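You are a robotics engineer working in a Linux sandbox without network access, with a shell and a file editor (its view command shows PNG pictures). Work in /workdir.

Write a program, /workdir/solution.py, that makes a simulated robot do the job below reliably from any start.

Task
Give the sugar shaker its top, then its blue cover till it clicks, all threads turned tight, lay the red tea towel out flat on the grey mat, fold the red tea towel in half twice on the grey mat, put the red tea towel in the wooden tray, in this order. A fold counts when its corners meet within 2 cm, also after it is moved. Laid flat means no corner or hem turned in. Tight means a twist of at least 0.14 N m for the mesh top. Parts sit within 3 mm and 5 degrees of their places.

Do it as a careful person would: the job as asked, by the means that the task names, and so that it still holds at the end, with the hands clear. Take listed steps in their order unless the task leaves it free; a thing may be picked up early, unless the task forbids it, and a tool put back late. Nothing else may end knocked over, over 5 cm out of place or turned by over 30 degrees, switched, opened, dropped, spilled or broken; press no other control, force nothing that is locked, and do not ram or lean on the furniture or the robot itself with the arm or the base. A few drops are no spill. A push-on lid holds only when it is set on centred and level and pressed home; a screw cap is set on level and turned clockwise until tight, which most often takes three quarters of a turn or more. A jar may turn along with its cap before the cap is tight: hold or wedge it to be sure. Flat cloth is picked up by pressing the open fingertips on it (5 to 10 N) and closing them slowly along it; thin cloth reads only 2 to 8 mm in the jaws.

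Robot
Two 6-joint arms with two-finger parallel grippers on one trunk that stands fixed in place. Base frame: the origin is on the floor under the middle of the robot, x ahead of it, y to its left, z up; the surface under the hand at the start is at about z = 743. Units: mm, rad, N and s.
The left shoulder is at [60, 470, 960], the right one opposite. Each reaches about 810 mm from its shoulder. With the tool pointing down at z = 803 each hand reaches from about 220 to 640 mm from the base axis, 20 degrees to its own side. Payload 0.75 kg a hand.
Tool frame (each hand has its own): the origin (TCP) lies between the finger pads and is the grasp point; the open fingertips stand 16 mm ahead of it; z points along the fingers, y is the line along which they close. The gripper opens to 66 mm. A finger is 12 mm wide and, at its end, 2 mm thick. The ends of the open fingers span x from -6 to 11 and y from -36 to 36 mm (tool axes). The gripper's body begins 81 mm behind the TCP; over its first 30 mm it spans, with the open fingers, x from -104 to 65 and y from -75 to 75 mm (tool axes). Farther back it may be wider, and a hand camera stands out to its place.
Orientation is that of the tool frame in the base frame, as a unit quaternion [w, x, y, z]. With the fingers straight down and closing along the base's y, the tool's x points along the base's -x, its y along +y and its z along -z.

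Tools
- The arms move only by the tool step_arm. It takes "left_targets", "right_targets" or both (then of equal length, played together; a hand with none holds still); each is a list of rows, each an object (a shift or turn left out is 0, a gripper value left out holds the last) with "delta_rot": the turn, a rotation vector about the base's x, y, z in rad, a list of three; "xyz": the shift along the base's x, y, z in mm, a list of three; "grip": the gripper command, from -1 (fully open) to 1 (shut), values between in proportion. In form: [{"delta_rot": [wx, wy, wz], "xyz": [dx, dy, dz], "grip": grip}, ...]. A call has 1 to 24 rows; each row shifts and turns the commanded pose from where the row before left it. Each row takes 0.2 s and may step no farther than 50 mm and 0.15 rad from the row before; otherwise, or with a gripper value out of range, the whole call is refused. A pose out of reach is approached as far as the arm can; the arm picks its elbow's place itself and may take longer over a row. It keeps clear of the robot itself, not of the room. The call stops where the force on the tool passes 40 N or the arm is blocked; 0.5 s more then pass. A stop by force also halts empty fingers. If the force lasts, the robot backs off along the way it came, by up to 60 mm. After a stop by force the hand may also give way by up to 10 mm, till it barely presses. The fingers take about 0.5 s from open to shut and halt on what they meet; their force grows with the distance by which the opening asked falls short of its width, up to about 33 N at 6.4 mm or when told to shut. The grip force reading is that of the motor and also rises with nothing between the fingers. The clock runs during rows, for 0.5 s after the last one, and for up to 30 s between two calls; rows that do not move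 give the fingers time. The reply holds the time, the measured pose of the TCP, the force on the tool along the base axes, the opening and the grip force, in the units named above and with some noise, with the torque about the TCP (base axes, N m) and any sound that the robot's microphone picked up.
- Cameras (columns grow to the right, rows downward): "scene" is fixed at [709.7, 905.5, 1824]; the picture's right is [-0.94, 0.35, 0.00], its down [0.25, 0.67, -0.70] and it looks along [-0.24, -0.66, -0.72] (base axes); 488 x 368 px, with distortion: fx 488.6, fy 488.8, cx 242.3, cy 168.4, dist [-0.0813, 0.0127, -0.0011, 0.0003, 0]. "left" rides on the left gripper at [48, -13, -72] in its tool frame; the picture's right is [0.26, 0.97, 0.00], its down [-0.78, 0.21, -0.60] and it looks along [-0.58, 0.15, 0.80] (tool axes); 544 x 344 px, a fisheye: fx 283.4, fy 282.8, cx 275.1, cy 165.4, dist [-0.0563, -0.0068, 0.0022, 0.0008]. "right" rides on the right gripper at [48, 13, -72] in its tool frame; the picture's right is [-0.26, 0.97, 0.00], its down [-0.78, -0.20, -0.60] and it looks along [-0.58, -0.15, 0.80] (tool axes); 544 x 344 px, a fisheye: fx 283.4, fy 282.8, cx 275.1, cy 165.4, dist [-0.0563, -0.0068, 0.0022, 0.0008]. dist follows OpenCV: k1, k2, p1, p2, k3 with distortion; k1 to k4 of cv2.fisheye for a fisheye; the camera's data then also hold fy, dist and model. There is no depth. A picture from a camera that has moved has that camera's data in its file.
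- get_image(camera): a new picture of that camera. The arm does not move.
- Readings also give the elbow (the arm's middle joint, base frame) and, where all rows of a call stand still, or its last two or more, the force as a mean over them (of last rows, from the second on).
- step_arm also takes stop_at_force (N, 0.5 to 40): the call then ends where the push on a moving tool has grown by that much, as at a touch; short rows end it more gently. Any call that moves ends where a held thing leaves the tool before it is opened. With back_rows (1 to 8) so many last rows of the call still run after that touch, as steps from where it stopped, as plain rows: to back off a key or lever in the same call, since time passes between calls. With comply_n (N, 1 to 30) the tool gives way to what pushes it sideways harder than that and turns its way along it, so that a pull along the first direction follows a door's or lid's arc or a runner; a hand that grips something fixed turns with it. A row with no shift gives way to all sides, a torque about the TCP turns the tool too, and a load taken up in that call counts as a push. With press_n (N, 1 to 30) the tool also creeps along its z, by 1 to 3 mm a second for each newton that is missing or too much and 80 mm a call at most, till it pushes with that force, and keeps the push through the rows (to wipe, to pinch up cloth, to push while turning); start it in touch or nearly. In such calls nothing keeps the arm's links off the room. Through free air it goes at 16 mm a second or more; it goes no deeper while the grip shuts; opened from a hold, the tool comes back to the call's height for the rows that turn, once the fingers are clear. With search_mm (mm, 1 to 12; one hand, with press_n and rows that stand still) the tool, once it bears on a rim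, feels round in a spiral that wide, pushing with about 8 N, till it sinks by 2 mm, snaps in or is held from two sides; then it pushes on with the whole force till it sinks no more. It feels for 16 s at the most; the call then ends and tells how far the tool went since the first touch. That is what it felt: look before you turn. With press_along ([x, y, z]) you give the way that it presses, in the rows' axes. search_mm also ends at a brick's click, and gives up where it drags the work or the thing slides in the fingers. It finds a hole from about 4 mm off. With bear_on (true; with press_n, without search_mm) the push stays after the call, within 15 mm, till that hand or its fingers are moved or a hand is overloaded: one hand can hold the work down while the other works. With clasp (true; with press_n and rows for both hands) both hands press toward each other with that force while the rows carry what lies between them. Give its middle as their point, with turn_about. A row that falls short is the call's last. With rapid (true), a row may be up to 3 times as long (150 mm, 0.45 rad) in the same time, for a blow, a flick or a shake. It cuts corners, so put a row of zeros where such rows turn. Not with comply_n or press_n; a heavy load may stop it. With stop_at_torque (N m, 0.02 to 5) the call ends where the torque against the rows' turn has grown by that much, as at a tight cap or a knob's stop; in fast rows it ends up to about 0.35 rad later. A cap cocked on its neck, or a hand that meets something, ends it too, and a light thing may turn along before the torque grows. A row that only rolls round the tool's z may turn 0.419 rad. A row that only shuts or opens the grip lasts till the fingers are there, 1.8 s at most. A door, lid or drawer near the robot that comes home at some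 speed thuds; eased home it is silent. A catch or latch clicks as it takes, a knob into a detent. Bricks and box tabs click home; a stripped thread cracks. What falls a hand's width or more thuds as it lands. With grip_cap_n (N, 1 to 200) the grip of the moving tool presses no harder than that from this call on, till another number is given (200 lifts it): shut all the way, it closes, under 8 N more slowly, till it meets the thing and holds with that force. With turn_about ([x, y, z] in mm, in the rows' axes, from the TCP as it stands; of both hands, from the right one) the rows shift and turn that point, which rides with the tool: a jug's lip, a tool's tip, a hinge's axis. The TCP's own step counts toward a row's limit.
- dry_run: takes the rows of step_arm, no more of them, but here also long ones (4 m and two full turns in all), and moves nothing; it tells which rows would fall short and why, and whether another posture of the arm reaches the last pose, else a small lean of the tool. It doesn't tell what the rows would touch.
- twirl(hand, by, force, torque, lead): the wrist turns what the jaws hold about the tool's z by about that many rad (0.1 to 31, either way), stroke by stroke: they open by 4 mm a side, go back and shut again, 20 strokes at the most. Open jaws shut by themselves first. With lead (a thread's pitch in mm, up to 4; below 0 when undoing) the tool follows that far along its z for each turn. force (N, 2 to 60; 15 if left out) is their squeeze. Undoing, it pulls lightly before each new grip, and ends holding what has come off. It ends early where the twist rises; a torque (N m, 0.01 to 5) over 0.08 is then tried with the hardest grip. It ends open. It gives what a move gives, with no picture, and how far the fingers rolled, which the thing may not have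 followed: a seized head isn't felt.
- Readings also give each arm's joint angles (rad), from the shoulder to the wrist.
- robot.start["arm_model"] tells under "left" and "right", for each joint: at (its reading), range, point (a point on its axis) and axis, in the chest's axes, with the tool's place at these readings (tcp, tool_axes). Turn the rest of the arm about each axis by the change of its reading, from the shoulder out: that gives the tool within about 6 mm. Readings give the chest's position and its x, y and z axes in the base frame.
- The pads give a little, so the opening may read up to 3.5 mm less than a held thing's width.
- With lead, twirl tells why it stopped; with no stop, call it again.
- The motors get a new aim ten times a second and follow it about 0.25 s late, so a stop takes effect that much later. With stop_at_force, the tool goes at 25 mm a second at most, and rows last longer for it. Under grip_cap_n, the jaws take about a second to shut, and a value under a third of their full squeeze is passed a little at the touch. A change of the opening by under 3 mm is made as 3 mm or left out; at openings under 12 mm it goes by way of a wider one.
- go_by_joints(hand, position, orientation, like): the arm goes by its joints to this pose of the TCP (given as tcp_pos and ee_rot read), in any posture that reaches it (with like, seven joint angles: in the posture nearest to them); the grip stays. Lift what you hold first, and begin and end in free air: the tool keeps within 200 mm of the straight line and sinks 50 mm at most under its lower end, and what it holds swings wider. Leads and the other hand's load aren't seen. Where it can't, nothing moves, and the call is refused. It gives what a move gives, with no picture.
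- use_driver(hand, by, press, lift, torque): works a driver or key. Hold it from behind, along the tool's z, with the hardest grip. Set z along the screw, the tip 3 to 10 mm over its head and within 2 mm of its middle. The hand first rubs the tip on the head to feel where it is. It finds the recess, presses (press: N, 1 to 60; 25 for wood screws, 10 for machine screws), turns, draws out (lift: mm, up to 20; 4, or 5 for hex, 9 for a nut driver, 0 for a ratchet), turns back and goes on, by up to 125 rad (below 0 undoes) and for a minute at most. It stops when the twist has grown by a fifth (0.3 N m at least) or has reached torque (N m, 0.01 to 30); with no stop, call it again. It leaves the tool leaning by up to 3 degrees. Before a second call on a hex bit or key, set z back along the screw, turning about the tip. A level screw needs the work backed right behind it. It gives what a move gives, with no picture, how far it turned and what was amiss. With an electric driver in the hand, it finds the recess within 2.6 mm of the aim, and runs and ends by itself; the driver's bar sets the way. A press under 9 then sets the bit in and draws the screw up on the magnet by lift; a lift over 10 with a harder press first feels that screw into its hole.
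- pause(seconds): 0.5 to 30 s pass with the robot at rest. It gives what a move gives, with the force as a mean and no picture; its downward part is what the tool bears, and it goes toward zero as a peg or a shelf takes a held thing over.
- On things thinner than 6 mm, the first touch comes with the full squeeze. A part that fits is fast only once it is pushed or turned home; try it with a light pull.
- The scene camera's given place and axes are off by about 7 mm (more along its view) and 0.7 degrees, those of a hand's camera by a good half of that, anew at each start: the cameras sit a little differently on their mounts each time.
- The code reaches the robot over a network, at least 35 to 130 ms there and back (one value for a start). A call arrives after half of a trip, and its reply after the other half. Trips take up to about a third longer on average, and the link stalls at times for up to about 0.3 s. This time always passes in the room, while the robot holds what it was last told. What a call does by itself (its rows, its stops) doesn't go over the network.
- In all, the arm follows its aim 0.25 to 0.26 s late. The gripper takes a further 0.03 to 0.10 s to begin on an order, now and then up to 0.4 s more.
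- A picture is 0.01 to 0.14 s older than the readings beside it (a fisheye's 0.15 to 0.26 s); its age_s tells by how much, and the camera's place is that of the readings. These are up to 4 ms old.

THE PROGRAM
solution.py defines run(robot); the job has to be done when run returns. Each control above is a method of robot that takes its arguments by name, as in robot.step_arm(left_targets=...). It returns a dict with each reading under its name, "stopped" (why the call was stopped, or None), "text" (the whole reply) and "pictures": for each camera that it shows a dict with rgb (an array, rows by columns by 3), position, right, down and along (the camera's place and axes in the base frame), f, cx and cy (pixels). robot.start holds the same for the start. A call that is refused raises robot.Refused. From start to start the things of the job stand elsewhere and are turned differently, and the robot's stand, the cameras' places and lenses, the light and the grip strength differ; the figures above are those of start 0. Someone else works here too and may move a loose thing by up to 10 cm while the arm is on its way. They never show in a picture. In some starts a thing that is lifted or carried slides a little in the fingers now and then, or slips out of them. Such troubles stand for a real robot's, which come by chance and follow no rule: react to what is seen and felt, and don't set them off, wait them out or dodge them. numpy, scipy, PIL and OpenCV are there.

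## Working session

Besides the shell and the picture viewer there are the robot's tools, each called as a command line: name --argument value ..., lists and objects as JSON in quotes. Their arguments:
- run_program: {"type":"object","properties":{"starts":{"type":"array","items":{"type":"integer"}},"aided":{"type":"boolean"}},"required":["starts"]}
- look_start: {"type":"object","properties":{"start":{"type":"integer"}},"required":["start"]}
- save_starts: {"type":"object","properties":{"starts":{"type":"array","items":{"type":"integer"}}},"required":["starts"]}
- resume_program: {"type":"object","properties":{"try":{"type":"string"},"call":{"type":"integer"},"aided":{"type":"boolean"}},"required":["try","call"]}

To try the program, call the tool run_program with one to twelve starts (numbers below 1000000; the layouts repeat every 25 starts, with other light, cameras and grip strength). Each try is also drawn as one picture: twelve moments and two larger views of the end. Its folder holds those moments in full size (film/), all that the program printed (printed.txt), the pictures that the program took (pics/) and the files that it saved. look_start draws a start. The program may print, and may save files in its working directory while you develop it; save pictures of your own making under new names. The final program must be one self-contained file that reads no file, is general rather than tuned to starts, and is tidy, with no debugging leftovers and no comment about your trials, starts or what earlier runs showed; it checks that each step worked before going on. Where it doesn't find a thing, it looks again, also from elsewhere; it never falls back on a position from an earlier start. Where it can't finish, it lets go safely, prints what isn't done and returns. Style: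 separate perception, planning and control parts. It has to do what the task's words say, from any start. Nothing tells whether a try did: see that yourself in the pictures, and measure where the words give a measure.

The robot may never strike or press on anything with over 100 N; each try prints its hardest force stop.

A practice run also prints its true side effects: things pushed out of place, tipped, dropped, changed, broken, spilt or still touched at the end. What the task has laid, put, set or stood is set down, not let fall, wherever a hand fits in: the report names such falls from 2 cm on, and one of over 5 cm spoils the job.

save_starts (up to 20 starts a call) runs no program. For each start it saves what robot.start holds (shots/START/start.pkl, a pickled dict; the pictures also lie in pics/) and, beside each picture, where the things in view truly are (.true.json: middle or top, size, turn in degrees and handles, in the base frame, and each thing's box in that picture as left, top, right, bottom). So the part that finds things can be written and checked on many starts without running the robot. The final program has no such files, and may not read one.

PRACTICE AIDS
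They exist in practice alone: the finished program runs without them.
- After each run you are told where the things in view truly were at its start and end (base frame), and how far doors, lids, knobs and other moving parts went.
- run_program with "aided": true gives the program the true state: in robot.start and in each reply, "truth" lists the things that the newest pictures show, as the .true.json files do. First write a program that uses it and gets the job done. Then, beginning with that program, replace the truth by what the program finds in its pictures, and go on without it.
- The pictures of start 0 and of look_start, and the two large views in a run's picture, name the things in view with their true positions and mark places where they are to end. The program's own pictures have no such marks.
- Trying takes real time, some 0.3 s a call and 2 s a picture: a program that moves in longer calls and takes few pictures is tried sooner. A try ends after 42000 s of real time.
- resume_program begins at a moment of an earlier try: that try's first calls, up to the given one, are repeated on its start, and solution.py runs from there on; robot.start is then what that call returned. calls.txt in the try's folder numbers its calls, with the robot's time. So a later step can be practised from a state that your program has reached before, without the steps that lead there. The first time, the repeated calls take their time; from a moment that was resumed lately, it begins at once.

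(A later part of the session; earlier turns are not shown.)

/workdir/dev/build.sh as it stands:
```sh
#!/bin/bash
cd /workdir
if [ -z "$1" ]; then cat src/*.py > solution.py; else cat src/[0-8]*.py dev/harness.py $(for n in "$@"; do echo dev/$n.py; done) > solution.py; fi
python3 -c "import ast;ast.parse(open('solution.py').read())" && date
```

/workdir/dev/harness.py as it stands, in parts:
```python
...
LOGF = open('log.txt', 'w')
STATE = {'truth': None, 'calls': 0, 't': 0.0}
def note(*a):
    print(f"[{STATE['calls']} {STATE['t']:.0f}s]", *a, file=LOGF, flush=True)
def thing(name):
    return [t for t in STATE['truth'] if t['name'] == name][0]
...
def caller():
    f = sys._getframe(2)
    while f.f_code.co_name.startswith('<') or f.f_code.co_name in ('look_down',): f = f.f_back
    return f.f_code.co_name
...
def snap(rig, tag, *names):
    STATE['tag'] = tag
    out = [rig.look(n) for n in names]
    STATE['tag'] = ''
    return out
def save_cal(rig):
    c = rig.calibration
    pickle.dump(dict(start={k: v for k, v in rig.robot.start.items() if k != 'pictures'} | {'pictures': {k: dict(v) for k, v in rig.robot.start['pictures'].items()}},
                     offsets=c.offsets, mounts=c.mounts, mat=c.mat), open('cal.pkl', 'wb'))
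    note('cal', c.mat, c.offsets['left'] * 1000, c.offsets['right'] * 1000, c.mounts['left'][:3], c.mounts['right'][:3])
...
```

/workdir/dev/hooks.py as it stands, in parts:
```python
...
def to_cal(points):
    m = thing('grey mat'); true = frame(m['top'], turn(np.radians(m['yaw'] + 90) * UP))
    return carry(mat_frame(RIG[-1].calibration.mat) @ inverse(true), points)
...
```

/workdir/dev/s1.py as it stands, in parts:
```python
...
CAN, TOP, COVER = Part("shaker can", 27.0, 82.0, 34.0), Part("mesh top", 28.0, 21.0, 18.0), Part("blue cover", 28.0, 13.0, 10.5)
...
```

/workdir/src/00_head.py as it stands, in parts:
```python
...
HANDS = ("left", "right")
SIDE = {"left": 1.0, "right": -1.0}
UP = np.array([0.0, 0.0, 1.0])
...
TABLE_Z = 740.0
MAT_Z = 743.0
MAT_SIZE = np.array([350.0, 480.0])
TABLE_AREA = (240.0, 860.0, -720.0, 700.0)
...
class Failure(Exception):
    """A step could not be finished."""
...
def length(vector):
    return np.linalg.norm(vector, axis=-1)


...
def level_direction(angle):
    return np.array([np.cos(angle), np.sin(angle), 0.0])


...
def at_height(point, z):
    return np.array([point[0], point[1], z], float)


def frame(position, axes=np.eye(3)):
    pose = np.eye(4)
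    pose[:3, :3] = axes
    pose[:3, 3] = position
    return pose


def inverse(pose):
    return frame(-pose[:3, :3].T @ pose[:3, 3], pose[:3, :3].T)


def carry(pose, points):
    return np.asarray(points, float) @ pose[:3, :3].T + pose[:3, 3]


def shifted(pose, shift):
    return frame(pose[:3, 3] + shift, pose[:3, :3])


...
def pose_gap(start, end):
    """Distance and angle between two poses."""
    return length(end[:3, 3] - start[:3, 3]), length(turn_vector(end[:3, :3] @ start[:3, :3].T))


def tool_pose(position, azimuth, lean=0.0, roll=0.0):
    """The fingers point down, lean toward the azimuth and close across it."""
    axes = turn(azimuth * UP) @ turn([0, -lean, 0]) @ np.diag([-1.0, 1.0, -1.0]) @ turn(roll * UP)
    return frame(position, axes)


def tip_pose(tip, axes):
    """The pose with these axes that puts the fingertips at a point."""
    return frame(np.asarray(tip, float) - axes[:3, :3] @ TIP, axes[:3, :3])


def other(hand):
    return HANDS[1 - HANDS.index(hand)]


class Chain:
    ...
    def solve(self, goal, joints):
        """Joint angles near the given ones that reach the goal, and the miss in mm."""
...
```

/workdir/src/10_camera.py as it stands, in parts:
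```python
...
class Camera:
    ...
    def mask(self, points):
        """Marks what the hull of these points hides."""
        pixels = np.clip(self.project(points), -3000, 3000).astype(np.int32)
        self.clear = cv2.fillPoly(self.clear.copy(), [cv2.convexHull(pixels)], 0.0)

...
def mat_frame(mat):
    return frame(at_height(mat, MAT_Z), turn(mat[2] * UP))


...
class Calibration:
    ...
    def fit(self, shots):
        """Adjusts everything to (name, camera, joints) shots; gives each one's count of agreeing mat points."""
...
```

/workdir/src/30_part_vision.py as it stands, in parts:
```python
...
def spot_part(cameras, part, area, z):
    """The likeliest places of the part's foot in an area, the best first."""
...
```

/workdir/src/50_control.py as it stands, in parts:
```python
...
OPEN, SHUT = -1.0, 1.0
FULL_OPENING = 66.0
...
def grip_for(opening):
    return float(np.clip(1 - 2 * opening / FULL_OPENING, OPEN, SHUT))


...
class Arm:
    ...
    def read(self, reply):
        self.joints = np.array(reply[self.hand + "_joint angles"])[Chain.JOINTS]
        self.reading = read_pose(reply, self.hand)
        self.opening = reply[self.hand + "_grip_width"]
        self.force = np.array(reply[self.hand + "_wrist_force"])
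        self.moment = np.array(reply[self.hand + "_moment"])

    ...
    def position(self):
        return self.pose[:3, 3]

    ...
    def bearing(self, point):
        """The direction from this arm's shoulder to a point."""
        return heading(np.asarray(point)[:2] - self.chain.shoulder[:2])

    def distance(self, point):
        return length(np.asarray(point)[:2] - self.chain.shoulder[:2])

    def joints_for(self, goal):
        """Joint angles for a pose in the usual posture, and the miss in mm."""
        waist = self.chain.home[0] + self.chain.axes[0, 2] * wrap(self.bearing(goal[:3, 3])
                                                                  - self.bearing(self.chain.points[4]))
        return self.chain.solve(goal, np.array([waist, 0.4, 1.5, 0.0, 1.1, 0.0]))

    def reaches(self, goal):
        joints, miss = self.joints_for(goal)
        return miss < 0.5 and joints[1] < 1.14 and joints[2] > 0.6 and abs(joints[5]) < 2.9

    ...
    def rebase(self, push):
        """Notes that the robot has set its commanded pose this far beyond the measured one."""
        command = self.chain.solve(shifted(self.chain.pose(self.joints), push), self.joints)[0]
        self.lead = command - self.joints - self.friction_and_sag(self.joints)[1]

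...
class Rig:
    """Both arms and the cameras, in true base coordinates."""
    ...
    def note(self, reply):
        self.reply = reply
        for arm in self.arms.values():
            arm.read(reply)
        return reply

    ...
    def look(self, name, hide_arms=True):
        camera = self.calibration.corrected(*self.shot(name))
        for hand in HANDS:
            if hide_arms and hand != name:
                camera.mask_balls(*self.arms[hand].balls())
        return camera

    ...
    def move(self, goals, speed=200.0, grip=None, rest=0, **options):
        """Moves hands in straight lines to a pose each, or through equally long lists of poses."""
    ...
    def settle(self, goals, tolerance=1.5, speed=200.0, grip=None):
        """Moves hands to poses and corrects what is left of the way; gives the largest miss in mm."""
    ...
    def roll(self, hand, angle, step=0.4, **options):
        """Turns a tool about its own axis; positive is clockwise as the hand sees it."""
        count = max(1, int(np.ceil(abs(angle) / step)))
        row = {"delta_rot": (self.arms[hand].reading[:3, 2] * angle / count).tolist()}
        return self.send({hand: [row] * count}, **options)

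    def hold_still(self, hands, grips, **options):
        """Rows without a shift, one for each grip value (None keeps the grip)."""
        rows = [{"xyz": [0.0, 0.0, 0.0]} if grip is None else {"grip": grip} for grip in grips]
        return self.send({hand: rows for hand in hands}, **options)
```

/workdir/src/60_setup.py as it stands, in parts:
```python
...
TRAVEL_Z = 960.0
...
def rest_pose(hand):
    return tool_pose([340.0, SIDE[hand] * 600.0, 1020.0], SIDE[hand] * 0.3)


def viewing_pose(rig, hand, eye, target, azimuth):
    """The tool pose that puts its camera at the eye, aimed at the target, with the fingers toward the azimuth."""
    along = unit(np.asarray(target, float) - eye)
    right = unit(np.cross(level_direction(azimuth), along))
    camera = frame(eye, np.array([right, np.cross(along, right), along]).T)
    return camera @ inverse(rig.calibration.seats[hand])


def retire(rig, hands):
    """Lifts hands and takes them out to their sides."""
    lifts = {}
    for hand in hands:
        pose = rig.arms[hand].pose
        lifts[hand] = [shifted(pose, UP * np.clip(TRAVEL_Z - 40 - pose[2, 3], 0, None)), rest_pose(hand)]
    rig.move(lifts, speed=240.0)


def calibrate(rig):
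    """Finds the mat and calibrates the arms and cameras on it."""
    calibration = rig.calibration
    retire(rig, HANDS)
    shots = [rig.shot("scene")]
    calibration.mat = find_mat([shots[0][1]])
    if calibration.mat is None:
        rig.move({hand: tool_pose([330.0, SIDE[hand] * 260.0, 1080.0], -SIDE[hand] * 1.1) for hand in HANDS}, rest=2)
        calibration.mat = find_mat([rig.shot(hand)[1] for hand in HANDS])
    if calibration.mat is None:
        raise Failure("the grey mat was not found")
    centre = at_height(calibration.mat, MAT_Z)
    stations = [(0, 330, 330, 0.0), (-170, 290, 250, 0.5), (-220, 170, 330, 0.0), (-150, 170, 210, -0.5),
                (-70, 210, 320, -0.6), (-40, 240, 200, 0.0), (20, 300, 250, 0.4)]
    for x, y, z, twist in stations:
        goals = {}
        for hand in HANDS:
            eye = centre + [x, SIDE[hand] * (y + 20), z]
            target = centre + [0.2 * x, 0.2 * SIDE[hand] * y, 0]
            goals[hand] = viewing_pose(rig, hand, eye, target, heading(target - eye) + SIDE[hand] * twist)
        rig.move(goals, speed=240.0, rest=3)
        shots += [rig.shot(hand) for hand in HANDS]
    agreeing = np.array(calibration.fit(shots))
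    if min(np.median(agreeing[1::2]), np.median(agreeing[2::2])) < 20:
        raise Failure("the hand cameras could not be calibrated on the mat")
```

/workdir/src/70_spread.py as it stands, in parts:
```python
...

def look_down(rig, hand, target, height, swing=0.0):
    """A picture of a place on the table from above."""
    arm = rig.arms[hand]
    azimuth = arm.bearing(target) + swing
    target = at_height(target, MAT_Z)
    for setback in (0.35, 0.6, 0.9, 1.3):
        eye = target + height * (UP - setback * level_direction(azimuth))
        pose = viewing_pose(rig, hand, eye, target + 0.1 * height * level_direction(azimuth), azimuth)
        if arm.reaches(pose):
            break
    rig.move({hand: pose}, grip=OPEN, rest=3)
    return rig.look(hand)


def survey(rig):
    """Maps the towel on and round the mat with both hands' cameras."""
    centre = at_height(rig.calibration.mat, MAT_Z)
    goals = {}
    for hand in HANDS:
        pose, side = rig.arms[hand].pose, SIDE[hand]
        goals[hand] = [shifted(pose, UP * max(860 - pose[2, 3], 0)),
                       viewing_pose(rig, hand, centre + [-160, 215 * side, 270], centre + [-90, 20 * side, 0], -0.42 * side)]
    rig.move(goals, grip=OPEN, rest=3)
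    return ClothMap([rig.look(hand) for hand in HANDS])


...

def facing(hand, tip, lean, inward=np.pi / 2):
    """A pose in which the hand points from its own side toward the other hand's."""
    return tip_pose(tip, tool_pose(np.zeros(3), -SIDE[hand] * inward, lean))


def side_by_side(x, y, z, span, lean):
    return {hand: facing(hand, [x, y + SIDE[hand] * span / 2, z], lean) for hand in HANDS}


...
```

```bash
cd /workdir && python3 - <<'E'
p='src/70_spread.py'; s=open(p).read()
a=s.index("def look_down"); b=s.index("def survey")
s=s[:a]+s[b:]
open(p,'w').write(s)
p='src/60_setup.py'; s=open(p).read()
s=s.replace('''def retire(''','''def nearest_hand(rig, point):
    return min(HANDS, key=lambda hand: rig.arms[hand].distance(point))


def look_down(rig, hand, target, height, swing=0.0, ahead=0.1):
    """A picture of a place on the table from above; the camera aims past it by a share of its height."""
    arm = rig.arms[hand]
    azimuth = arm.bearing(target) + swing
    target = at_height(target, MAT_Z)
    for setback in (0.35, 0.6, 0.9, 1.3):
        eye = target + height * (UP - setback * level_direction(azimuth))
        pose = viewing_pose(rig, hand, eye, target + ahead * height * level_direction(azimuth), azimuth)
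        if arm.reaches(pose):
            break
    rig.move({hand: pose}, grip=OPEN, rest=3)
    return rig.look(hand)


def retire(''')
a=s.index("def retire("); b=s.index("def calibrate")
s=s[:a]+'''def rise(rig, hands, z=TRAVEL_Z - 40):
    """Lifts hands to a height, drawing them back where the reach asks, and unwinds their wrists."""
    lifts = {}
    for hand in hands:
        arm = rig.arms[hand]
        lift = shifted(arm.pose, UP * max(z - arm.position[2], 0))
        while arm.chain.solve(lift, arm.joints)[1] > 0.5 and arm.distance(lift[:3, 3]) > 500:
            lift = shifted(lift, -15 * level_direction(arm.bearing(lift[:3, 3])))
        lifts[hand] = lift
    if any(pose_gap(lifts[hand], rig.arms[hand].pose)[0] > 5 for hand in hands):
        rig.move(lifts, speed=200.0)
    for hand in hands:
        if abs(rig.arms[hand].joints[5]) > 1.6 and abs(rig.arms[hand].joints[3]) < 0.8:
            rig.roll(hand, -rig.arms[hand].joints[5])


def retire(rig, hands):
    """Lifts hands and takes them out to their sides, in the usual posture."""
    hands = [hand for hand in hands if pose_gap(rig.arms[hand].pose, rest_pose(hand))[0] > 25]
    if hands:
        rise(rig, hands)
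        rig.move({hand: rest_pose(hand) for hand in hands}, speed=240.0)
    for hand in hands:
        if abs(rig.arms[hand].joints[3]) > 1.5 or pose_gap(rig.arms[hand].pose, rest_pose(hand))[1] > 0.3:
            rig.untangle(hand, rest_pose(hand))


'''+s[b:]
open(p,'w').write(s)
p='src/50_control.py'; s=open(p).read()
s=s.replace('''    def hold_still(self''','''    def untangle(self, hand, pose):
        """Takes an arm in free air to a pose by its joints, which restores the usual posture."""
        arm = self.arms[hand]
        x, y, z, w = Rotation.from_matrix(pose[:3, :3]).as_quat()
        like = np.insert(arm.joints_for(pose)[0], 2, 0.0)
        self.note(self.robot.go_by_joints(hand=hand, position=pose[:3, 3].tolist(), orientation=[w, x, y, z],
                                          like=like.tolist()))
        self.steady = False
        arm.rebase(np.zeros(3))

    def hold_still(self''')
open(p,'w').write(s)
E
cat > src/65_shaker.py <<'E'

# ======================================================================================
# Planning: finding and moving the shaker's parts
# ======================================================================================

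GOOD_FIT = 0.42
CARRY_HEIGHT = 32.0
WOUND_BACK = -2.75
TOP_SEAT = 72.5
COVER_SEAT = 85.0
TIGHT_TORQUE = 0.26


def surface_z(rig, point):
    on_mat = np.all(np.abs(carry(inverse(mat_frame(rig.calibration.mat)), at_height(point, 0))[:2]) < MAT_SIZE / 2 + 10)
    return MAT_Z if on_mat else TABLE_Z


def search_targets(rig, part, hint):
    """Where to look for a part: the hint, what the scene camera suggests, then the rest of the table."""
    if hint is not None:
        yield hint
    retire(rig, HANDS)
    yield from spot_part([rig.look("scene")], COVER if part is COVER else TOP, TABLE_AREA, TABLE_Z)[:4]
    for x, y in itertools.product((660.0, 420.0), (-300.0, 300.0, -100.0, 100.0, -500.0, 500.0)):
        yield np.array([x, y, TABLE_Z])


def find_part(rig, part, hint=None, level=0.0):
    """The place of the part's foot, which stands on the table or this far above it."""
    searched = []
    for target in search_targets(rig, part, hint):
        hand = nearest_hand(rig, target)
        if rig.arms[hand].distance(target) > 800 or any(length((target - done)[:2]) < 90 for done in searched):
            continue
        searched.append(target)
        retire(rig, [other(hand)])
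        rise(rig, [hand], 890.0)
        cameras = [look_down(rig, hand, target, 270.0, swing, 0.3) for swing in (-0.25, 0.25)]
        area = np.repeat(target[:2], 2) + [-160, 160, -200, 200]
        fits = [fit_part(cameras, part, at_height(place, surface_z(rig, place) + level), (3, 3, 2))
                for place in spot_part(cameras, part, area, TABLE_Z + 1 + level)[:5]]
        pose, score = max(fits, key=lambda fit: fit[1], default=(None, 0.0))
        if score > GOOD_FIT - 0.04:
            return at_height(pose[:3, 3], surface_z(rig, pose[:3, 3]) + level)
    raise Failure(f"the {part.name} was not found")


def measure_part(rig, cameras, part, foot, spread=(4, 4, 1.5)):
    pose, score = fit_part(cameras, part, foot, spread)
    if score < GOOD_FIT:
        raise Failure(f"the {part.name} is not where it was")
    return pose


def grasp_pose(arm, part, foot, lean, roll=0.0):
    """The fingers on both sides of a part, their ends its grip depth below its top."""
    axes = tool_pose(np.zeros(3), arm.bearing(foot), lean, roll)[:3, :3]
    pad, lowest = axes @ [min(5.0, 0.5 + 15 * lean), 0.0, 9.0], (axes @ [10.0, 0.0, 15.5])[2]
    return frame(at_height(foot - pad, foot[2] + part.height - part.grip_depth - lowest), axes)


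def least_lean(arm, part, feet):
    """How far the hand has to lean to hold a part at all these places."""
    for lean in np.arange(0.0, 1.15, 0.05):
        if all(arm.reaches(shifted(grasp_pose(arm, part, foot, lean), z * UP)) for foot in feet for z in (0, 45)):
            return lean
    raise Failure(f"the {part.name} is out of reach")


def holds_part(arm):
    return 48.0 < arm.opening < 58.0


def seat_in_hand(rig, hand, part, seat):
    """The place of a held part's foot in the tool's frame, measured anew, and its tilt."""
    if not holds_part(rig.arms[hand]):
        raise Failure(f"the {part.name} is not in the fingers")
    camera, tool = rig.look(hand, hide_arms=False), rig.arms[hand].pose
    pose = measure_part(rig, [camera], part, carry(tool, seat), (4, 4, 5, 0.08, 0.08))
    tilt = np.arccos(pose[2, 2])
    if tilt < 0.08:
        pose = fit_part([camera], part, pose[:3, 3], (2, 2, 3))[0]
    return carry(inverse(tool), pose[:3, 3]), tilt


def pick_part(rig, hand, part, foot, lean, roll=0.0):
    """Takes a part after close looks and lifts it; gives the place of its foot in the tool's frame."""
    arm = rig.arms[hand]
    back = -grasp_pose(arm, part, foot, lean)[:3, 2]
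    clear = part.grip_depth / back[2]
    rig.move({hand: shifted(grasp_pose(arm, part, foot, lean), (clear + 70) * back)}, grip=OPEN, speed=240.0)
    if roll:
        rig.roll(hand, roll)
    rig.move({hand: shifted(grasp_pose(arm, part, foot, lean, roll), (clear + 14) * back)}, speed=120.0, rest=3)
    foot = at_height(measure_part(rig, [rig.look(hand)], part, foot)[:3, 3], foot[2])
    pose = grasp_pose(arm, part, foot, lean, roll)
    rig.settle({hand: shifted(pose, (clear + 8) * back)}, speed=60.0)
    rig.move({hand: pose}, speed=60.0, rest=2)
    if pose_gap(arm.pose, pose)[0] > 7:
        raise Failure(f"the fingers did not get round the {part.name}")
    foot = at_height(measure_part(rig, [rig.look(hand)], part, foot)[:3, 3], foot[2])
    pose = grasp_pose(arm, part, foot, lean, roll)
    if pose_gap(arm.pose, pose)[0] > 2.0:
        rig.settle({hand: pose}, tolerance=2.0, speed=50.0)
    seat = carry(inverse(arm.pose), foot) * [1, 0, 1]
    rig.hold_still([hand], [SHUT, None])
    if not holds_part(arm):
        raise Failure(f"the fingers missed the {part.name}")
    rig.move({hand: shifted(arm.pose, CARRY_HEIGHT * UP)}, speed=100.0)
    return seat


def holding(axes, seat, foot):
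    """The pose with these axes that brings a held part's foot to a place."""
    return frame(foot - axes[:3, :3] @ seat, axes[:3, :3])


def release_part(rig, hand, part):
    arm = rig.arms[hand]
    rig.hold_still([hand], [OPEN])
    back = -arm.pose[:3, 2]
    rig.move({hand: shifted(arm.pose, (part.grip_depth / back[2] + 20) * back)}, speed=100.0, rest=2)


def set_down(rig, hand, part, seat, foot):
    axes = rig.arms[hand].pose
    rig.move({hand: holding(axes, seat, foot + 8 * UP)}, speed=80.0, rest=1)
    rig.move({hand: holding(axes, seat, foot - 1.5 * UP)}, speed=40.0, rest=2)
    release_part(rig, hand, part)


def move_part(rig, part, foot, goal):
    """Carries a part low over the table, round the tray, and sets it down; the hand keeps its lean."""
    hand = nearest_hand(rig, max((foot, goal), key=lambda place: abs(place[1])))
    arm = rig.arms[hand]
    retire(rig, [other(hand)])
    near, far = sorted((foot, goal), key=lambda place: place[0])
    turning = np.array([max(min(far[0], rig.calibration.mat[0] + 130), near[0]), near[1], goal[2]])
    if SIDE[hand] * (far[1] - near[1]) < 60:
        turning = at_height((near + far) / 2, goal[2])
    lean = least_lean(arm, part, [foot, turning, goal])
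    seat = pick_part(rig, hand, part, foot, lean)
    azimuth = arm.bearing(goal) + (SIDE[hand] * 0.7 if lean > 0.5 and goal is near else 0.0)
    axes = tool_pose(np.zeros(3), azimuth, lean)
    route = [holding(tool_pose(np.zeros(3), (azimuth + arm.bearing(foot)) / 2, lean), seat, turning + CARRY_HEIGHT * UP),
             holding(axes, seat, goal + CARRY_HEIGHT * UP)]
    rig.move({hand: route}, speed=150.0, rest=3)
    set_down(rig, hand, part, seat_in_hand(rig, hand, part, seat)[0], goal)


def put_back(rig):
    """Lowers what a hand still holds onto whatever is under it, lets go and lifts the hands."""
    for hand in HANDS:
        arm = rig.arms[hand]
        if holds_part(arm) and arm.pose[2, 2] > -0.3:
            rig.hold_still([hand], [OPEN])
            rig.move({hand: shifted(arm.pose, -70 * arm.pose[:3, 2])}, speed=100.0)
    for hand in HANDS:
        arm = rig.arms[hand]
        if holds_part(arm):
            for _ in range(3):
                before = arm.position[2]
                rig.hold_still([hand], [None] * 12, press_n=5.0, press_along=[0.0, 0.0, -1.0])
                if before - arm.position[2] < 4:
                    break
            rig.move({hand: arm.pose})
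        if arm.opening < FULL_OPENING - 3:
            rig.hold_still([hand], [OPEN])
    rise(rig, HANDS, 900.0)


def persist(rig, step, tries=4):
    """Runs a step until it works; the step is told which try it is."""
    for count in range(tries):
        try:
            return step(count)
        except Failure as failure:
            print("Setback:", failure)
            last = failure
            put_back(rig)
    raise last


def fetch_part(rig, part, goal, hint=None, level=0.0):
    """Finds a part and stands it at the goal; gives the place where it was first seen."""
    seen = []

    def step(count):
        seen.append(find_part(rig, part, seen[-1] if seen else hint, level))
        move_part(rig, part, seen[-1], at_height(goal, surface_z(rig, goal) + level))

    persist(rig, step)
    return seen[0]


# ======================================================================================
# Planning: assembling the shaker
# ======================================================================================

def work_place(rig):
    """A place on the mat that both hands reach from straight above."""
    return np.array([rig.calibration.mat[0] - MAT_SIZE[0] / 2 + 55, 0.0, MAT_Z])


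def staging_place(rig, hand):
    mat = rig.calibration.mat
    return np.array([work_place(rig)[0] + 50, np.clip(SIDE[hand] * 150, mat[1] - 195, mat[1] + 195), MAT_Z])


def set_on(rig, hand, part, foot, base, base_foot, roll):
    """Takes a part from straight above and holds it centred just over the base part; gives the base's foot."""
    arm = rig.arms[hand]
    seat = pick_part(rig, hand, part, foot, 0.0, roll)
    axes, mouth = arm.pose, base_foot + base.height * UP
    sideways = axes[:3, 1] * np.sign(axes[:3, 1] @ (foot - mouth))
    rig.move({hand: holding(axes, seat, at_height(foot, mouth[2] + 30))}, speed=150.0)
    cameras = []
    for side in (1, -1):
        rig.move({hand: holding(axes, seat, mouth + 35 * UP + 68 * side * sideways - 8 * axes[:3, 0])}, speed=150.0, rest=3)
        cameras.append(rig.look(hand))
        cameras[-1].mask(carry(arm.pose, seat) + [32 * level_direction(angle) + z * UP for angle in np.arange(0, 6.2, 0.4)
                                                  for z in (-3, part.height + 3)])
    base_foot = measure_part(rig, cameras, base, base_foot, (8, 8, 1.5))[:3, 3]
    mouth = base_foot + base.height * UP
    rig.move({hand: holding(axes, seat, mouth + 25 * UP)}, speed=120.0, rest=3)
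    seat, tilt = seat_in_hand(rig, hand, part, seat)
    if tilt > 0.09 or length(seat[:2]) > 5:
        rig.move({hand: [holding(axes, seat, at_height(foot, mouth[2] + 25)), holding(axes, seat, foot + 25 * UP)]})
        set_down(rig, hand, part, seat, foot)
        raise Failure(f"the {part.name} slid in the fingers")
    rig.settle({hand: holding(axes, seat, mouth + 8 * UP)}, tolerance=1.0, speed=60.0)
    rig.move({hand: holding(axes, seat, mouth - 4 * UP)}, speed=30.0)
    return base_foot, seat


def tighten(rig, hand, axis):
    """Lifts the shaker by its top, holds the can with the other hand and turns the top till it resists."""
    helper = other(hand)
    arm, lift = rig.arms[hand], 48.0
    rig.move({hand: shifted(arm.pose, lift * UP)}, speed=80.0, rest=2)
    grip = frame(at_height(carry(arm.pose, axis), MAT_Z + lift + 36), facing(helper, np.zeros(3), 1.5)[:3, :3])
    grip = shifted(grip, -4 * grip[:3, 2])
    ready = shifted(grip, -85 * grip[:3, 2])
    rig.move({helper: [shifted(ready, [0, SIDE[helper] * 60, 110]), ready]}, grip=OPEN, speed=240.0)
    rig.settle({helper: shifted(grip, -50 * grip[:3, 2])}, tolerance=2.0, speed=100.0)
    rig.move({helper: grip}, speed=80.0)
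    rig.hold_still([helper], [SHUT, None])
    if not holds_part(rig.arms[helper]):
        raise Failure("the top's thread did not catch")
    tight = False
    for _ in range(3):
        pose = arm.pose
        rig.hold_still([hand], [OPEN])
        rig.roll(hand, WOUND_BACK - arm.joints[5])
        rig.settle({hand: frame(pose[:3, 3], arm.pose[:3, :3])}, tolerance=2.0, speed=50.0)
        rig.hold_still([hand], [SHUT, None])
        tight = bool(rig.roll(hand, -2 * WOUND_BACK, 0.15, stop_at_torque=TIGHT_TORQUE)["stopped"])
        if tight:
            break
    rig.hold_still([helper], [OPEN])
    rig.move({helper: [shifted(rig.arms[helper].pose, -85 * grip[:3, 2]), shifted(ready, [0, SIDE[helper] * 60, 110])]})
    return tight


def screw_on_top(rig, can, top):
    hand = "right"
    arm = rig.arms[hand]
    can, seat = set_on(rig, hand, TOP, top, CAN, can, WOUND_BACK)
    rig.hold_still([hand], [None] * 3, press_n=6.0)
    note('>> seated', carry(arm.pose, seat) - can)
    rig.roll(hand, -2 * WOUND_BACK, 0.25, press_n=6.0)
    note('>> turned', carry(arm.pose, seat) - can); state(rig, 'turned', hand)
    tight = tighten(rig, hand, seat); state(rig, 'tight', hand, 'left'); note('>> tight', tight)
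    seat = seat_in_hand(rig, hand, TOP, seat)[0]
    set_down(rig, hand, TOP, seat, at_height(can, MAT_Z + TOP_SEAT))
    pose = measure_part(rig, [rig.look(hand)], TOP, at_height(can, MAT_Z + TOP_SEAT), (4, 4, 5, 0.08, 0.08))
    note('>> top at', pose[:3, 3] - at_height(can, MAT_Z), np.degrees(pose[:2, 2]))
    return pose[:3, 3]


def click_on_cover(rig, top, cover):
    hand = "left"
    arm = rig.arms[hand]
    top, seat = set_on(rig, hand, COVER, cover, TOP, top, 0.0)
    rig.hold_still([hand], [None] * 4, press_n=8.0)
    note('>> seated', carry(arm.pose, seat) - top); state(rig, 'seated', hand)
    rig.move({hand: arm.pose})
    release_part(rig, hand, COVER)
    pose = measure_part(rig, [rig.look(hand)], COVER, at_height(top, MAT_Z + COVER_SEAT), (4, 4, 5, 0.08, 0.08))
    note('>> cover at', pose[:3, 3] - at_height(top, MAT_Z), np.degrees(pose[:2, 2]))
    face = pose[:3, 3] + COVER.height * UP
    axes = tool_pose(np.zeros(3), arm.bearing(face))
    rig.settle({hand: tip_pose(face + 12 * UP, axes)}, grip=grip_for(30.0), speed=80.0)
    rig.move({hand: tip_pose(face - 1 * UP, axes)}, speed=40.0)
    for force in (12.0, 18.0, 24.0, 30.0):
        rig.hold_still([hand], [None] * 6, press_n=force); state(rig, 'press', hand)
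    rig.move({hand: arm.pose})
    rig.move({hand: shifted(arm.pose, 25 * UP)}, speed=80.0)
    rig.hold_still([hand], [OPEN])
    pose = measure_part(rig, [rig.look(hand)], COVER, at_height(top, MAT_Z + COVER_SEAT), (4, 4, 5, 0.08, 0.08))
    note('>> cover at', pose[:3, 3] - at_height(top, MAT_Z), np.degrees(pose[:2, 2]))
    return pose[:3, 3]
E
cat > dev/sh.py <<'E'
def foot(part):
    t = thing(part.name); return to_cal(np.array([*t['centre'][:2], t['foot_top_z'][0]]))
def state(rig, tag, *cams):
    snap(rig, tag, *cams)
    note('>>', tag, *[f"{t['name'][-5:]} {np.array(t['centre']).astype(int).tolist()} y{t['yaw']:.0f} t{t['tilt']} z{t['foot_top_z'][0]:.0f};" for t in map(thing, (CAN.name, TOP.name, COVER.name))], ' '.join(f"{h[0]}:w{a.opening} {a.position.round(1)}" for h, a in rig.arms.items() if h in cams))
_fit_part = fit_part
def fit_part(cameras, part, guess, spread):
    r = _fit_part(cameras, part, guess, spread)
    if STATE['truth'] and (r[1] > 0.33 or caller() != 'find_part'): note('>> fit', caller(), part.name, f'{r[1]:.2f}', 'err', r[0][:3, 3] - foot(part), 'moved', (r[0][:3, 3] - guess), 'tilt', np.degrees(r[0][:2, 2]))
    return r
_print = print
def print(*a): note('>> PRINT', *a); _print(*a)
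E
cat > dev/s5.py <<'E'
def experiment(robot):
    rig = Rig(robot); calibrate(rig); save_cal(rig)
    W = work_place(rig)
    home = fetch_part(rig, CAN, W); state(rig, 'can', 'right')
    S = staging_place(rig, 'right'); fetch_part(rig, TOP, S); state(rig, 'top', 'right')
    top = screw_on_top(rig, W, S)
    S = staging_place(rig, 'left'); fetch_part(rig, COVER, S); state(rig, 'cover', 'left')
    cover = click_on_cover(rig, top, S)
    fetch_part(rig, COVER._replace(grip_depth=32.0) if False else COVER, home, cover, COVER_SEAT); state(rig, 'home', 'right')
    retire(rig, HANDS)
E
python3 - <<'E'
p='/workdir/src/70_spread.py'; s=open(p).read()
a=s.index("def facing"); b=s.index("def side_by_side")
f=s[a:b]; s=s[:a]+s[b:]; open(p,'w').write(s)
p='/workdir/src/60_setup.py'; s=open(p).read()
s=s.replace("def nearest_hand",f+"def nearest_hand"); open(p,'w').write(s)
E
dev/build.sh hooks sh s5
```

```text
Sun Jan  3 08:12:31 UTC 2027
```

run_program --starts '[0,13,19]' --aided true

```text
start 0: the program crashed; ended at 3 s after 1 calls; force stops 0; side effects: none; picture: runs/032_start0/film.png
truly, at the start (base frame, mm): shaker can middle [610.0, -385.0, 781.0], turned -101.0 degrees; mesh top middle [704.0, -457.0, 750.0], turned -82.0 degrees; blue cover middle [725.0, 241.0, 746.0], turned -55.0 degrees; red tea towel middle [428.0, 341.0, 762.0], its own corners [[390.0, 315.0, 742.0], [424.0, 227.0, 741.0], [496.0, 242.0, 770.0], [512.0, 443.0, 741.0]], 26% lying open; grey mat top [443.0, -60.0, 743.0], turned -90.0 degrees; linen tray top [399.0, -454.0, 745.0], turned -86.0 degrees; wooden tray middle [399.0, -454.0, 752.0], turned -86.0 degrees
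truly, at the end (base frame, mm): shaker can middle [610.0, -385.0, 781.0], turned -101.0 degrees; mesh top middle [704.0, -457.0, 750.0], turned -82.0 degrees; blue cover middle [725.0, 241.0, 746.0], turned -55.0 degrees; red tea towel middle [428.0, 341.0, 762.0], its own corners [[390.0, 315.0, 742.0], [424.0, 227.0, 741.0], [496.0, 242.0, 770.0], [512.0, 443.0, 741.0]], 26% lying open; grey mat top [443.0, -60.0, 743.0], turned -90.0 degrees; linen tray top [399.0, -454.0, 745.0], turned -86.0 degrees; wooden tray middle [399.0, -454.0, 752.0], turned -86.0 degrees
Traceback (most recent call last):
  File "solution.py", line 1602, in run
    experiment(Spy(robot))
    ~~~~~~~~~~^^^^^^^^^^^^
  File "solution.py", line 1698, in experiment
    rig = Rig(robot); calibrate(rig); save_cal(rig)
                      ~~~~~~~~~^^^^^
  File "solution.py", line 974, in calibrate
    retire(rig, HANDS)
    ~~~~~~^^^^^^^^^^^^
  File "solution.py", line 965, in retire
    rig.move({hand: rest_pose(hand) for hand in hands}, speed=240.0)
    ~~~~~~~~^^^^^^^^^^^^^^^^^^^^^^^^^^^^^^^^^^^^^^^^^^^^^^^^^^^^^^^^
  File "solution.py", line 860, in move
    reply = self.send(rows, **options)
  File "solution.py", line 830, in send
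    reply = self.note(self.robot.step_arm(**targets, **options))
                      ~~~~~~~~~~~~~~~~~~~^^^^^^^^^^^^^^^^^^^^^^
  File "solution.py", line 1564, in call
    note('   .', name, opts or '', [len(kw[k]) for k in kw if k.endswith('targets')], f'{time.time()-t0:.1f}s', *[f"{h[0]} p{r[h+'_tcp_pos']} F{r[h+'_wrist_force']} M{r[h+'_moment']} w{r[h+'_grip_width']} g{r[h+'_grasp_force']}" for h in hands if h+'_tcp_pos' in r], *extra, r['stopped'] and 'STOP:' + r['stopped'] or '')
    ~~~~^^^^^^^^^^^^^^^^^^^^^^^^^^^^^^^^^^^^^^^^^^^^^^^^^^^^^^^^^^^^^^^^^^^^^^^^^^^^^^^^^^^^^^^^^^^^^^^^^^^^^^^^^^^^^^^^^^^^^^^^^^^^^^^^^^^^^^^^^^^^^^^^^^^^^^^^^^^^^^^^^^^^^^^^^^^^^^^^^^^^^^^^^^^^^^^^^^^^^^^^^^^^^^^^^^^^^^^^^^^^^^^^^^^^^^^^^^^^^^^^^^^^^^^^^^^^^^^^^^^^^^^^^^^^^^^^^^^^^^^^^^^^^^^^^^^^^^^^^^^^^^^^^^^^^^^^^
  File "solution.py", line 1537, in note
    print(f"[{STATE['calls']} {STATE['t']:.0f}s]", *a, file=LOGF, flush=True)
    ~~~~~^^^^^^^^^^^^^^^^^^^^^^^^^^^^^^^^^^^^^^^^^^^^^^^^^^^^^^^^^^^^^^^^^^^^
TypeError: print() got an unexpected keyword argument 'file'

During handling of the above exception, another exception occurred:

Traceback (most recent call last):
  File "solution.py", line 1604, in run
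    note(traceback.format_exc()); print('EXC', repr(e)[:200])
    ~~~~^^^^^^^^^^^^^^^^^^^^^^^^
  File "solution.py", line 1537, in note
    print(f"[{STATE['calls']} {STATE['t']:.0f}s]", *a, file=LOGF, flush=True)
    ~~~~~^^^^^^^^^^^^^^^^^^^^^^^^^^^^^^^^^^^^^^^^^^^^^^^^^^^^^^^^^^^^^^^^^^^^
TypeError: print() got an unexpected keyword argument 'file'

start 13: the program crashed; ended at 3 s after 1 calls; force stops 0; side effects: none; picture: runs/032_start13/film.png
truly, at the start (base frame, mm): shaker can middle [654.0, -432.0, 781.0], turned -89.0 degrees; mesh top middle [772.0, -417.0, 750.0], turned -102.0 degrees; blue cover middle [660.0, 257.0, 746.0], turned -61.0 degrees; red tea towel middle [478.0, 291.0, 762.0], its own corners [[440.0, 265.0, 742.0], [474.0, 177.0, 741.0], [546.0, 192.0, 770.0], [562.0, 393.0, 741.0]], 26% lying open; grey mat top [493.0, -110.0, 743.0], turned -90.0 degrees; linen tray top [463.0, -532.0, 745.0], turned -91.0 degrees; wooden tray middle [463.0, -532.0, 752.0], turned -91.0 degrees
truly, at the end (base frame, mm): shaker can middle [654.0, -432.0, 781.0], turned -89.0 degrees; mesh top middle [772.0, -417.0, 750.0], turned -102.0 degrees; blue cover middle [660.0, 257.0, 746.0], turned -61.0 degrees; red tea towel middle [478.0, 291.0, 762.0], its own corners [[440.0, 265.0, 742.0], [474.0, 177.0, 741.0], [546.0, 192.0, 770.0], [562.0, 393.0, 741.0]], 26% lying open; grey mat top [493.0, -110.0, 743.0], turned -90.0 degrees; linen tray top [463.0, -532.0, 745.0], turned -91.0 degrees; wooden tray middle [463.0, -532.0, 752.0], turned -91.0 degrees; tea towel middle [118.0, 898.0, 913.0], its own corners [[4.0, 731.0, 911.0], [9.0, 733.0, 913.0], [8.0, 740.0, 914.0], [8.0, 744.0, 916.0]], 26% lying open
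Traceback (most recent call last):
  File "solution.py", line 1602, in run
    experiment(Spy(robot))
    ~~~~~~~~~~^^^^^^^^^^^^
  File "solution.py", line 1698, in experiment
    rig = Rig(robot); calibrate(rig); save_cal(rig)
                      ~~~~~~~~~^^^^^
  File "solution.py", line 974, in calibrate
    retire(rig, HANDS)
    ~~~~~~^^^^^^^^^^^^
  File "solution.py", line 965, in retire
    rig.move({hand: rest_pose(hand) for hand in hands}, speed=240.0)
    ~~~~~~~~^^^^^^^^^^^^^^^^^^^^^^^^^^^^^^^^^^^^^^^^^^^^^^^^^^^^^^^^
  File "solution.py", line 860, in move
    reply = self.send(rows, **options)
  File "solution.py", line 830, in send
    reply = self.note(self.robot.step_arm(**targets, **options))
                      ~~~~~~~~~~~~~~~~~~~^^^^^^^^^^^^^^^^^^^^^^
  File "solution.py", line 1564, in call
    note('   .', name, opts or '', [len(kw[k]) for k in kw if k.endswith('targets')], f'{time.time()-t0:.1f}s', *[f"{h[0]} p{r[h+'_tcp_pos']} F{r[h+'_wrist_force']} M{r[h+'_moment']} w{r[h+'_grip_width']} g{r[h+'_grasp_force']}" for h in hands if h+'_tcp_pos' in r], *extra, r['stopped'] and 'STOP:' + r['stopped'] or '')
    ~~~~^^^^^^^^^^^^^^^^^^^^^^^^^^^^^^^^^^^^^^^^^^^^^^^^^^^^^^^^^^^^^^^^^^^^^^^^^^^^^^^^^^^^^^^^^^^^^^^^^^^^^^^^^^^^^^^^^^^^^^^^^^^^^^^^^^^^^^^^^^^^^^^^^^^^^^^^^^^^^^^^^^^^^^^^^^^^^^^^^^^^^^^^^^^^^^^^^^^^^^^^^^^^^^^^^^^^^^^^^^^^^^^^^^^^^^^^^^^^^^^^^^^^^^^^^^^^^^^^^^^^^^^^^^^^^^^^^^^^^^^^^^^^^^^^^^^^^^^^^^^^^^^^^^^^^^^^^
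  File "solution.py", line 1537, in note
    print(f"[{STATE['calls']} {STATE['t']:.0f}s]", *a, file=LOGF, flush=True)
    ~~~~~^^^^^^^^^^^^^^^^^^^^^^^^^^^^^^^^^^^^^^^^^^^^^^^^^^^^^^^^^^^^^^^^^^^^
TypeError: print() got an unexpected keyword argument 'file'

During handling of the above exception, another exception occurred:

Traceback (most recent call last):
  File "solution.py", line 1604, in run
    note(traceback.format_exc()); print('EXC', repr(e)[:200])
    ~~~~^^^^^^^^^^^^^^^^^^^^^^^^
  File "solution.py", line 1537, in note
    print(f"[{STATE['calls']} {STATE['t']:.0f}s]", *a, file=LOGF, flush=True)
    ~~~~~^^^^^^^^^^^^^^^^^^^^^^^^^^^^^^^^^^^^^^^^^^^^^^^^^^^^^^^^^^^^^^^^^^^^
TypeError: print() got an unexpected keyword argument 'file'

start 19: the program crashed; ended at 1 s after 1 calls; force stops 0; side effects: none; picture: runs/032_start19/film.png
truly, at the start (base frame, mm): shaker can middle [636.0, -298.0, 781.0], turned -121.0 degrees; mesh top middle [736.0, -350.0, 750.0], turned -62.0 degrees; blue cover middle [707.0, 240.0, 746.0], turned -79.0 degrees; red tea towel middle [428.0, 441.0, 762.0], its own corners [[390.0, 415.0, 742.0], [424.0, 327.0, 741.0], [496.0, 342.0, 770.0], [512.0, 543.0, 741.0]], 26% lying open; grey mat top [443.0, 40.0, 743.0], turned -90.0 degrees; linen tray top [423.0, -376.0, 745.0], turned -89.0 degrees; wooden tray middle [423.0, -376.0, 752.0], turned -89.0 degrees; tea towel middle [68.0, 1048.0, 913.0], its own corners [[-46.0, 881.0, 911.0], [-41.0, 883.0, 913.0], [-42.0, 890.0, 914.0], [-42.0, 894.0, 916.0]], 26% lying open
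truly, at the end (base frame, mm): shaker can middle [636.0, -298.0, 781.0], turned -121.0 degrees; mesh top middle [736.0, -350.0, 750.0], turned -62.0 degrees; blue cover middle [707.0, 240.0, 746.0], turned -79.0 degrees; red tea towel middle [428.0, 441.0, 762.0], its own corners [[390.0, 415.0, 742.0], [424.0, 327.0, 741.0], [496.0, 342.0, 770.0], [512.0, 543.0, 741.0]], 26% lying open; grey mat top [443.0, 40.0, 743.0], turned -90.0 degrees; linen tray top [423.0, -376.0, 745.0], turned -89.0 degrees; wooden tray middle [423.0, -376.0, 752.0], turned -89.0 degrees
Traceback (most recent call last):
  File "solution.py", line 1602, in run
    experiment(Spy(robot))
    ~~~~~~~~~~^^^^^^^^^^^^
  File "solution.py", line 1698, in experiment
    rig = Rig(robot); calibrate(rig); save_cal(rig)
                      ~~~~~~~~~^^^^^
  File "solution.py", line 974, in calibrate
    retire(rig, HANDS)
    ~~~~~~^^^^^^^^^^^^
  File "solution.py", line 965, in retire
    rig.move({hand: rest_pose(hand) for hand in hands}, speed=240.0)
    ~~~~~~~~^^^^^^^^^^^^^^^^^^^^^^^^^^^^^^^^^^^^^^^^^^^^^^^^^^^^^^^^
  File "solution.py", line 860, in move
    reply = self.send(rows, **options)
  File "solution.py", line 830, in send
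    reply = self.note(self.robot.step_arm(**targets, **options))
                      ~~~~~~~~~~~~~~~~~~~^^^^^^^^^^^^^^^^^^^^^^
  File "solution.py", line 1564, in call
    note('   .', name, opts or '', [len(kw[k]) for k in kw if k.endswith('targets')], f'{time.time()-t0:.1f}s', *[f"{h[0]} p{r[h+'_tcp_pos']} F{r[h+'_wrist_force']} M{r[h+'_moment']} w{r[h+'_grip_width']} g{r[h+'_grasp_force']}" for h in hands if h+'_tcp_pos' in r], *extra, r['stopped'] and 'STOP:' + r['stopped'] or '')
    ~~~~^^^^^^^^^^^^^^^^^^^^^^^^^^^^^^^^^^^^^^^^^^^^^^^^^^^^^^^^^^^^^^^^^^^^^^^^^^^^^^^^^^^^^^^^^^^^^^^^^^^^^^^^^^^^^^^^^^^^^^^^^^^^^^^^^^^^^^^^^^^^^^^^^^^^^^^^^^^^^^^^^^^^^^^^^^^^^^^^^^^^^^^^^^^^^^^^^^^^^^^^^^^^^^^^^^^^^^^^^^^^^^^^^^^^^^^^^^^^^^^^^^^^^^^^^^^^^^^^^^^^^^^^^^^^^^^^^^^^^^^^^^^^^^^^^^^^^^^^^^^^^^^^^^^^^^^^^
  File "solution.py", line 1537, in note
    print(f"[{STATE['calls']} {STATE['t']:.0f}s]", *a, file=LOGF, flush=True)
    ~~~~~^^^^^^^^^^^^^^^^^^^^^^^^^^^^^^^^^^^^^^^^^^^^^^^^^^^^^^^^^^^^^^^^^^^^
TypeError: print() got an unexpected keyword argument 'file'

During handling of the above exception, another exception occurred:

Traceback (most recent call last):
  File "solution.py", line 1604, in run
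    note(traceback.format_exc()); print('EXC', repr(e)[:200])
    ~~~~^^^^^^^^^^^^^^^^^^^^^^^^
  File "solution.py", line 1537, in note
    print(f"[{STATE['calls']} {STATE['t']:.0f}s]", *a, file=LOGF, flush=True)
    ~~~~~^^^^^^^^^^^^^^^^^^^^^^^^^^^^^^^^^^^^^^^^^^^^^^^^^^^^^^^^^^^^^^^^^^^^
TypeError: print() got an unexpected keyword argument 'file'
```

```bash
cd /workdir && python3 - <<'E'
p='dev/harness.py'; s=open(p).read()
s=s.replace("""    print(f"[{STATE['calls']} {STATE['t']:.0f}s]", *a, file=LOGF, flush=True)""","""    LOGF.write(' '.join(map(str, (f"[{STATE['calls']} {STATE['t']:.0f}s]", *a))) + '\\n'); LOGF.flush()""")
s=s.replace("note(traceback.format_exc()); print('EXC', repr(e)[:200])","note(traceback.format_exc()); sys.stdout.write('EXC ' + repr(e)[:200] + '\\n')")
s=s.replace("def note(*a):","def print(*a): note('>> PRINT', *a)\ndef note(*a):")
open(p,'w').write(s)
E
sed -i '/^_print = print/d; /^def print/d' dev/sh.py
cat > dev/names.py <<'E'
import symtable,builtins,sys
src=open('/workdir/solution.py').read(); t=symtable.symtable(src,'s','exec')
top={s.get_name() for s in t.get_symbols() if s.is_assigned() or s.is_imported() or s.is_namespace()}
def walk(b):
    for s in b.get_symbols():
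        if s.is_global() and s.is_referenced() and s.get_name() not in top and not hasattr(builtins,s.get_name()): print('UNDEFINED',b.get_name(),s.get_name())
    for c in b.get_children(): walk(c)
walk(t)
E
sed -i 's/^python3 -c .*/python3 dev\/names.py \&\& date/' dev/build.sh; dev/build.sh hooks sh s5
```

```text
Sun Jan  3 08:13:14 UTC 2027
```

run_program --starts '[0,13,19]' --aided true

```text
start 0: the program ran to its end; ended at 292 s after 218 calls; force stops 0; side effects: none; picture: runs/033_start0/film.png
truly, at the start (base frame, mm): shaker can middle [610.0, -385.0, 781.0], turned -101.0 degrees; mesh top middle [704.0, -457.0, 750.0], turned -82.0 degrees; blue cover middle [725.0, 241.0, 746.0], turned -55.0 degrees; red tea towel middle [428.0, 341.0, 762.0], its own corners [[390.0, 315.0, 742.0], [424.0, 227.0, 741.0], [496.0, 242.0, 770.0], [512.0, 443.0, 741.0]], 26% lying open; grey mat top [443.0, -60.0, 743.0], turned -90.0 degrees; linen tray top [399.0, -454.0, 745.0], turned -86.0 degrees; wooden tray middle [399.0, -454.0, 752.0], turned -86.0 degrees
truly, at the end (base frame, mm): shaker can middle [609.0, -383.0, 781.0], turned -146.0 degrees; mesh top middle [609.0, -383.0, 822.0], turned 87.0 degrees; blue cover middle [609.0, -383.0, 832.0], turned -92.0 degrees; red tea towel middle [428.0, 341.0, 762.0], its own corners [[390.0, 315.0, 742.0], [424.0, 227.0, 741.0], [496.0, 242.0, 770.0], [512.0, 443.0, 741.0]], 26% lying open; grey mat top [443.0, -60.0, 743.0], turned -90.0 degrees; linen tray top [399.0, -454.0, 745.0], turned -86.0 degrees; wooden tray middle [399.0, -454.0, 752.0], turned -86.0 degrees

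start 13: the program ran to its end; ended at 114 s after 84 calls; force stops 0; side effects: none; picture: runs/033_start13/film.png
truly, at the start (base frame, mm): shaker can middle [654.0, -432.0, 781.0], turned -89.0 degrees; mesh top middle [772.0, -417.0, 750.0], turned -102.0 degrees; blue cover middle [660.0, 257.0, 746.0], turned -61.0 degrees; red tea towel middle [478.0, 291.0, 762.0], its own corners [[440.0, 265.0, 742.0], [474.0, 177.0, 741.0], [546.0, 192.0, 770.0], [562.0, 393.0, 741.0]], 26% lying open; grey mat top [493.0, -110.0, 743.0], turned -90.0 degrees; linen tray top [463.0, -532.0, 745.0], turned -91.0 degrees; wooden tray middle [463.0, -532.0, 752.0], turned -91.0 degrees
truly, at the end (base frame, mm): shaker can middle [379.0, 6.0, 784.0], turned -81.0 degrees; mesh top middle [772.0, -417.0, 750.0], turned -102.0 degrees; blue cover middle [660.0, 257.0, 746.0], turned -61.0 degrees; red tea towel middle [478.0, 291.0, 762.0], its own corners [[440.0, 265.0, 742.0], [474.0, 177.0, 741.0], [546.0, 192.0, 770.0], [562.0, 393.0, 741.0]], 26% lying open; grey mat top [493.0, -110.0, 743.0], turned -90.0 degrees; linen tray top [463.0, -532.0, 745.0], turned -91.0 degrees; wooden tray middle [463.0, -532.0, 752.0], turned -91.0 degrees; tea towel middle [118.0, 898.0, 913.0], its own corners [[4.0, 731.0, 911.0], [9.0, 733.0, 913.0], [8.0, 740.0, 914.0], [8.0, 744.0, 916.0]], 26% lying open
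EXC Failure('the shaker can is not where it was')

start 19: the program ran to its end; ended at 291 s after 224 calls; force stops 0; side effects: none; picture: runs/033_start19/film.png
truly, at the start (base frame, mm): shaker can middle [636.0, -298.0, 781.0], turned -121.0 degrees; mesh top middle [736.0, -350.0, 750.0], turned -62.0 degrees; blue cover middle [707.0, 240.0, 746.0], turned -79.0 degrees; red tea towel middle [428.0, 441.0, 762.0], its own corners [[390.0, 415.0, 742.0], [424.0, 327.0, 741.0], [496.0, 342.0, 770.0], [512.0, 543.0, 741.0]], 26% lying open; grey mat top [443.0, 40.0, 743.0], turned -90.0 degrees; linen tray top [423.0, -376.0, 745.0], turned -89.0 degrees; wooden tray middle [423.0, -376.0, 752.0], turned -89.0 degrees; tea towel middle [68.0, 1048.0, 913.0], its own corners [[-46.0, 881.0, 911.0], [-41.0, 883.0, 913.0], [-42.0, 890.0, 914.0], [-42.0, 894.0, 916.0]], 26% lying open
truly, at the end (base frame, mm): shaker can middle [636.0, -298.0, 781.0], turned -164.0 degrees; mesh top middle [636.0, -298.0, 822.0], turned 69.0 degrees; blue cover middle [636.0, -298.0, 832.0], turned -109.0 degrees; red tea towel middle [428.0, 441.0, 762.0], its own corners [[390.0, 415.0, 742.0], [424.0, 327.0, 741.0], [496.0, 342.0, 770.0], [512.0, 543.0, 741.0]], 26% lying open; grey mat top [443.0, 40.0, 743.0], turned -90.0 degrees; linen tray top [423.0, -376.0, 745.0], turned -89.0 degrees; wooden tray middle [423.0, -376.0, 752.0], turned -89.0 degrees
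```

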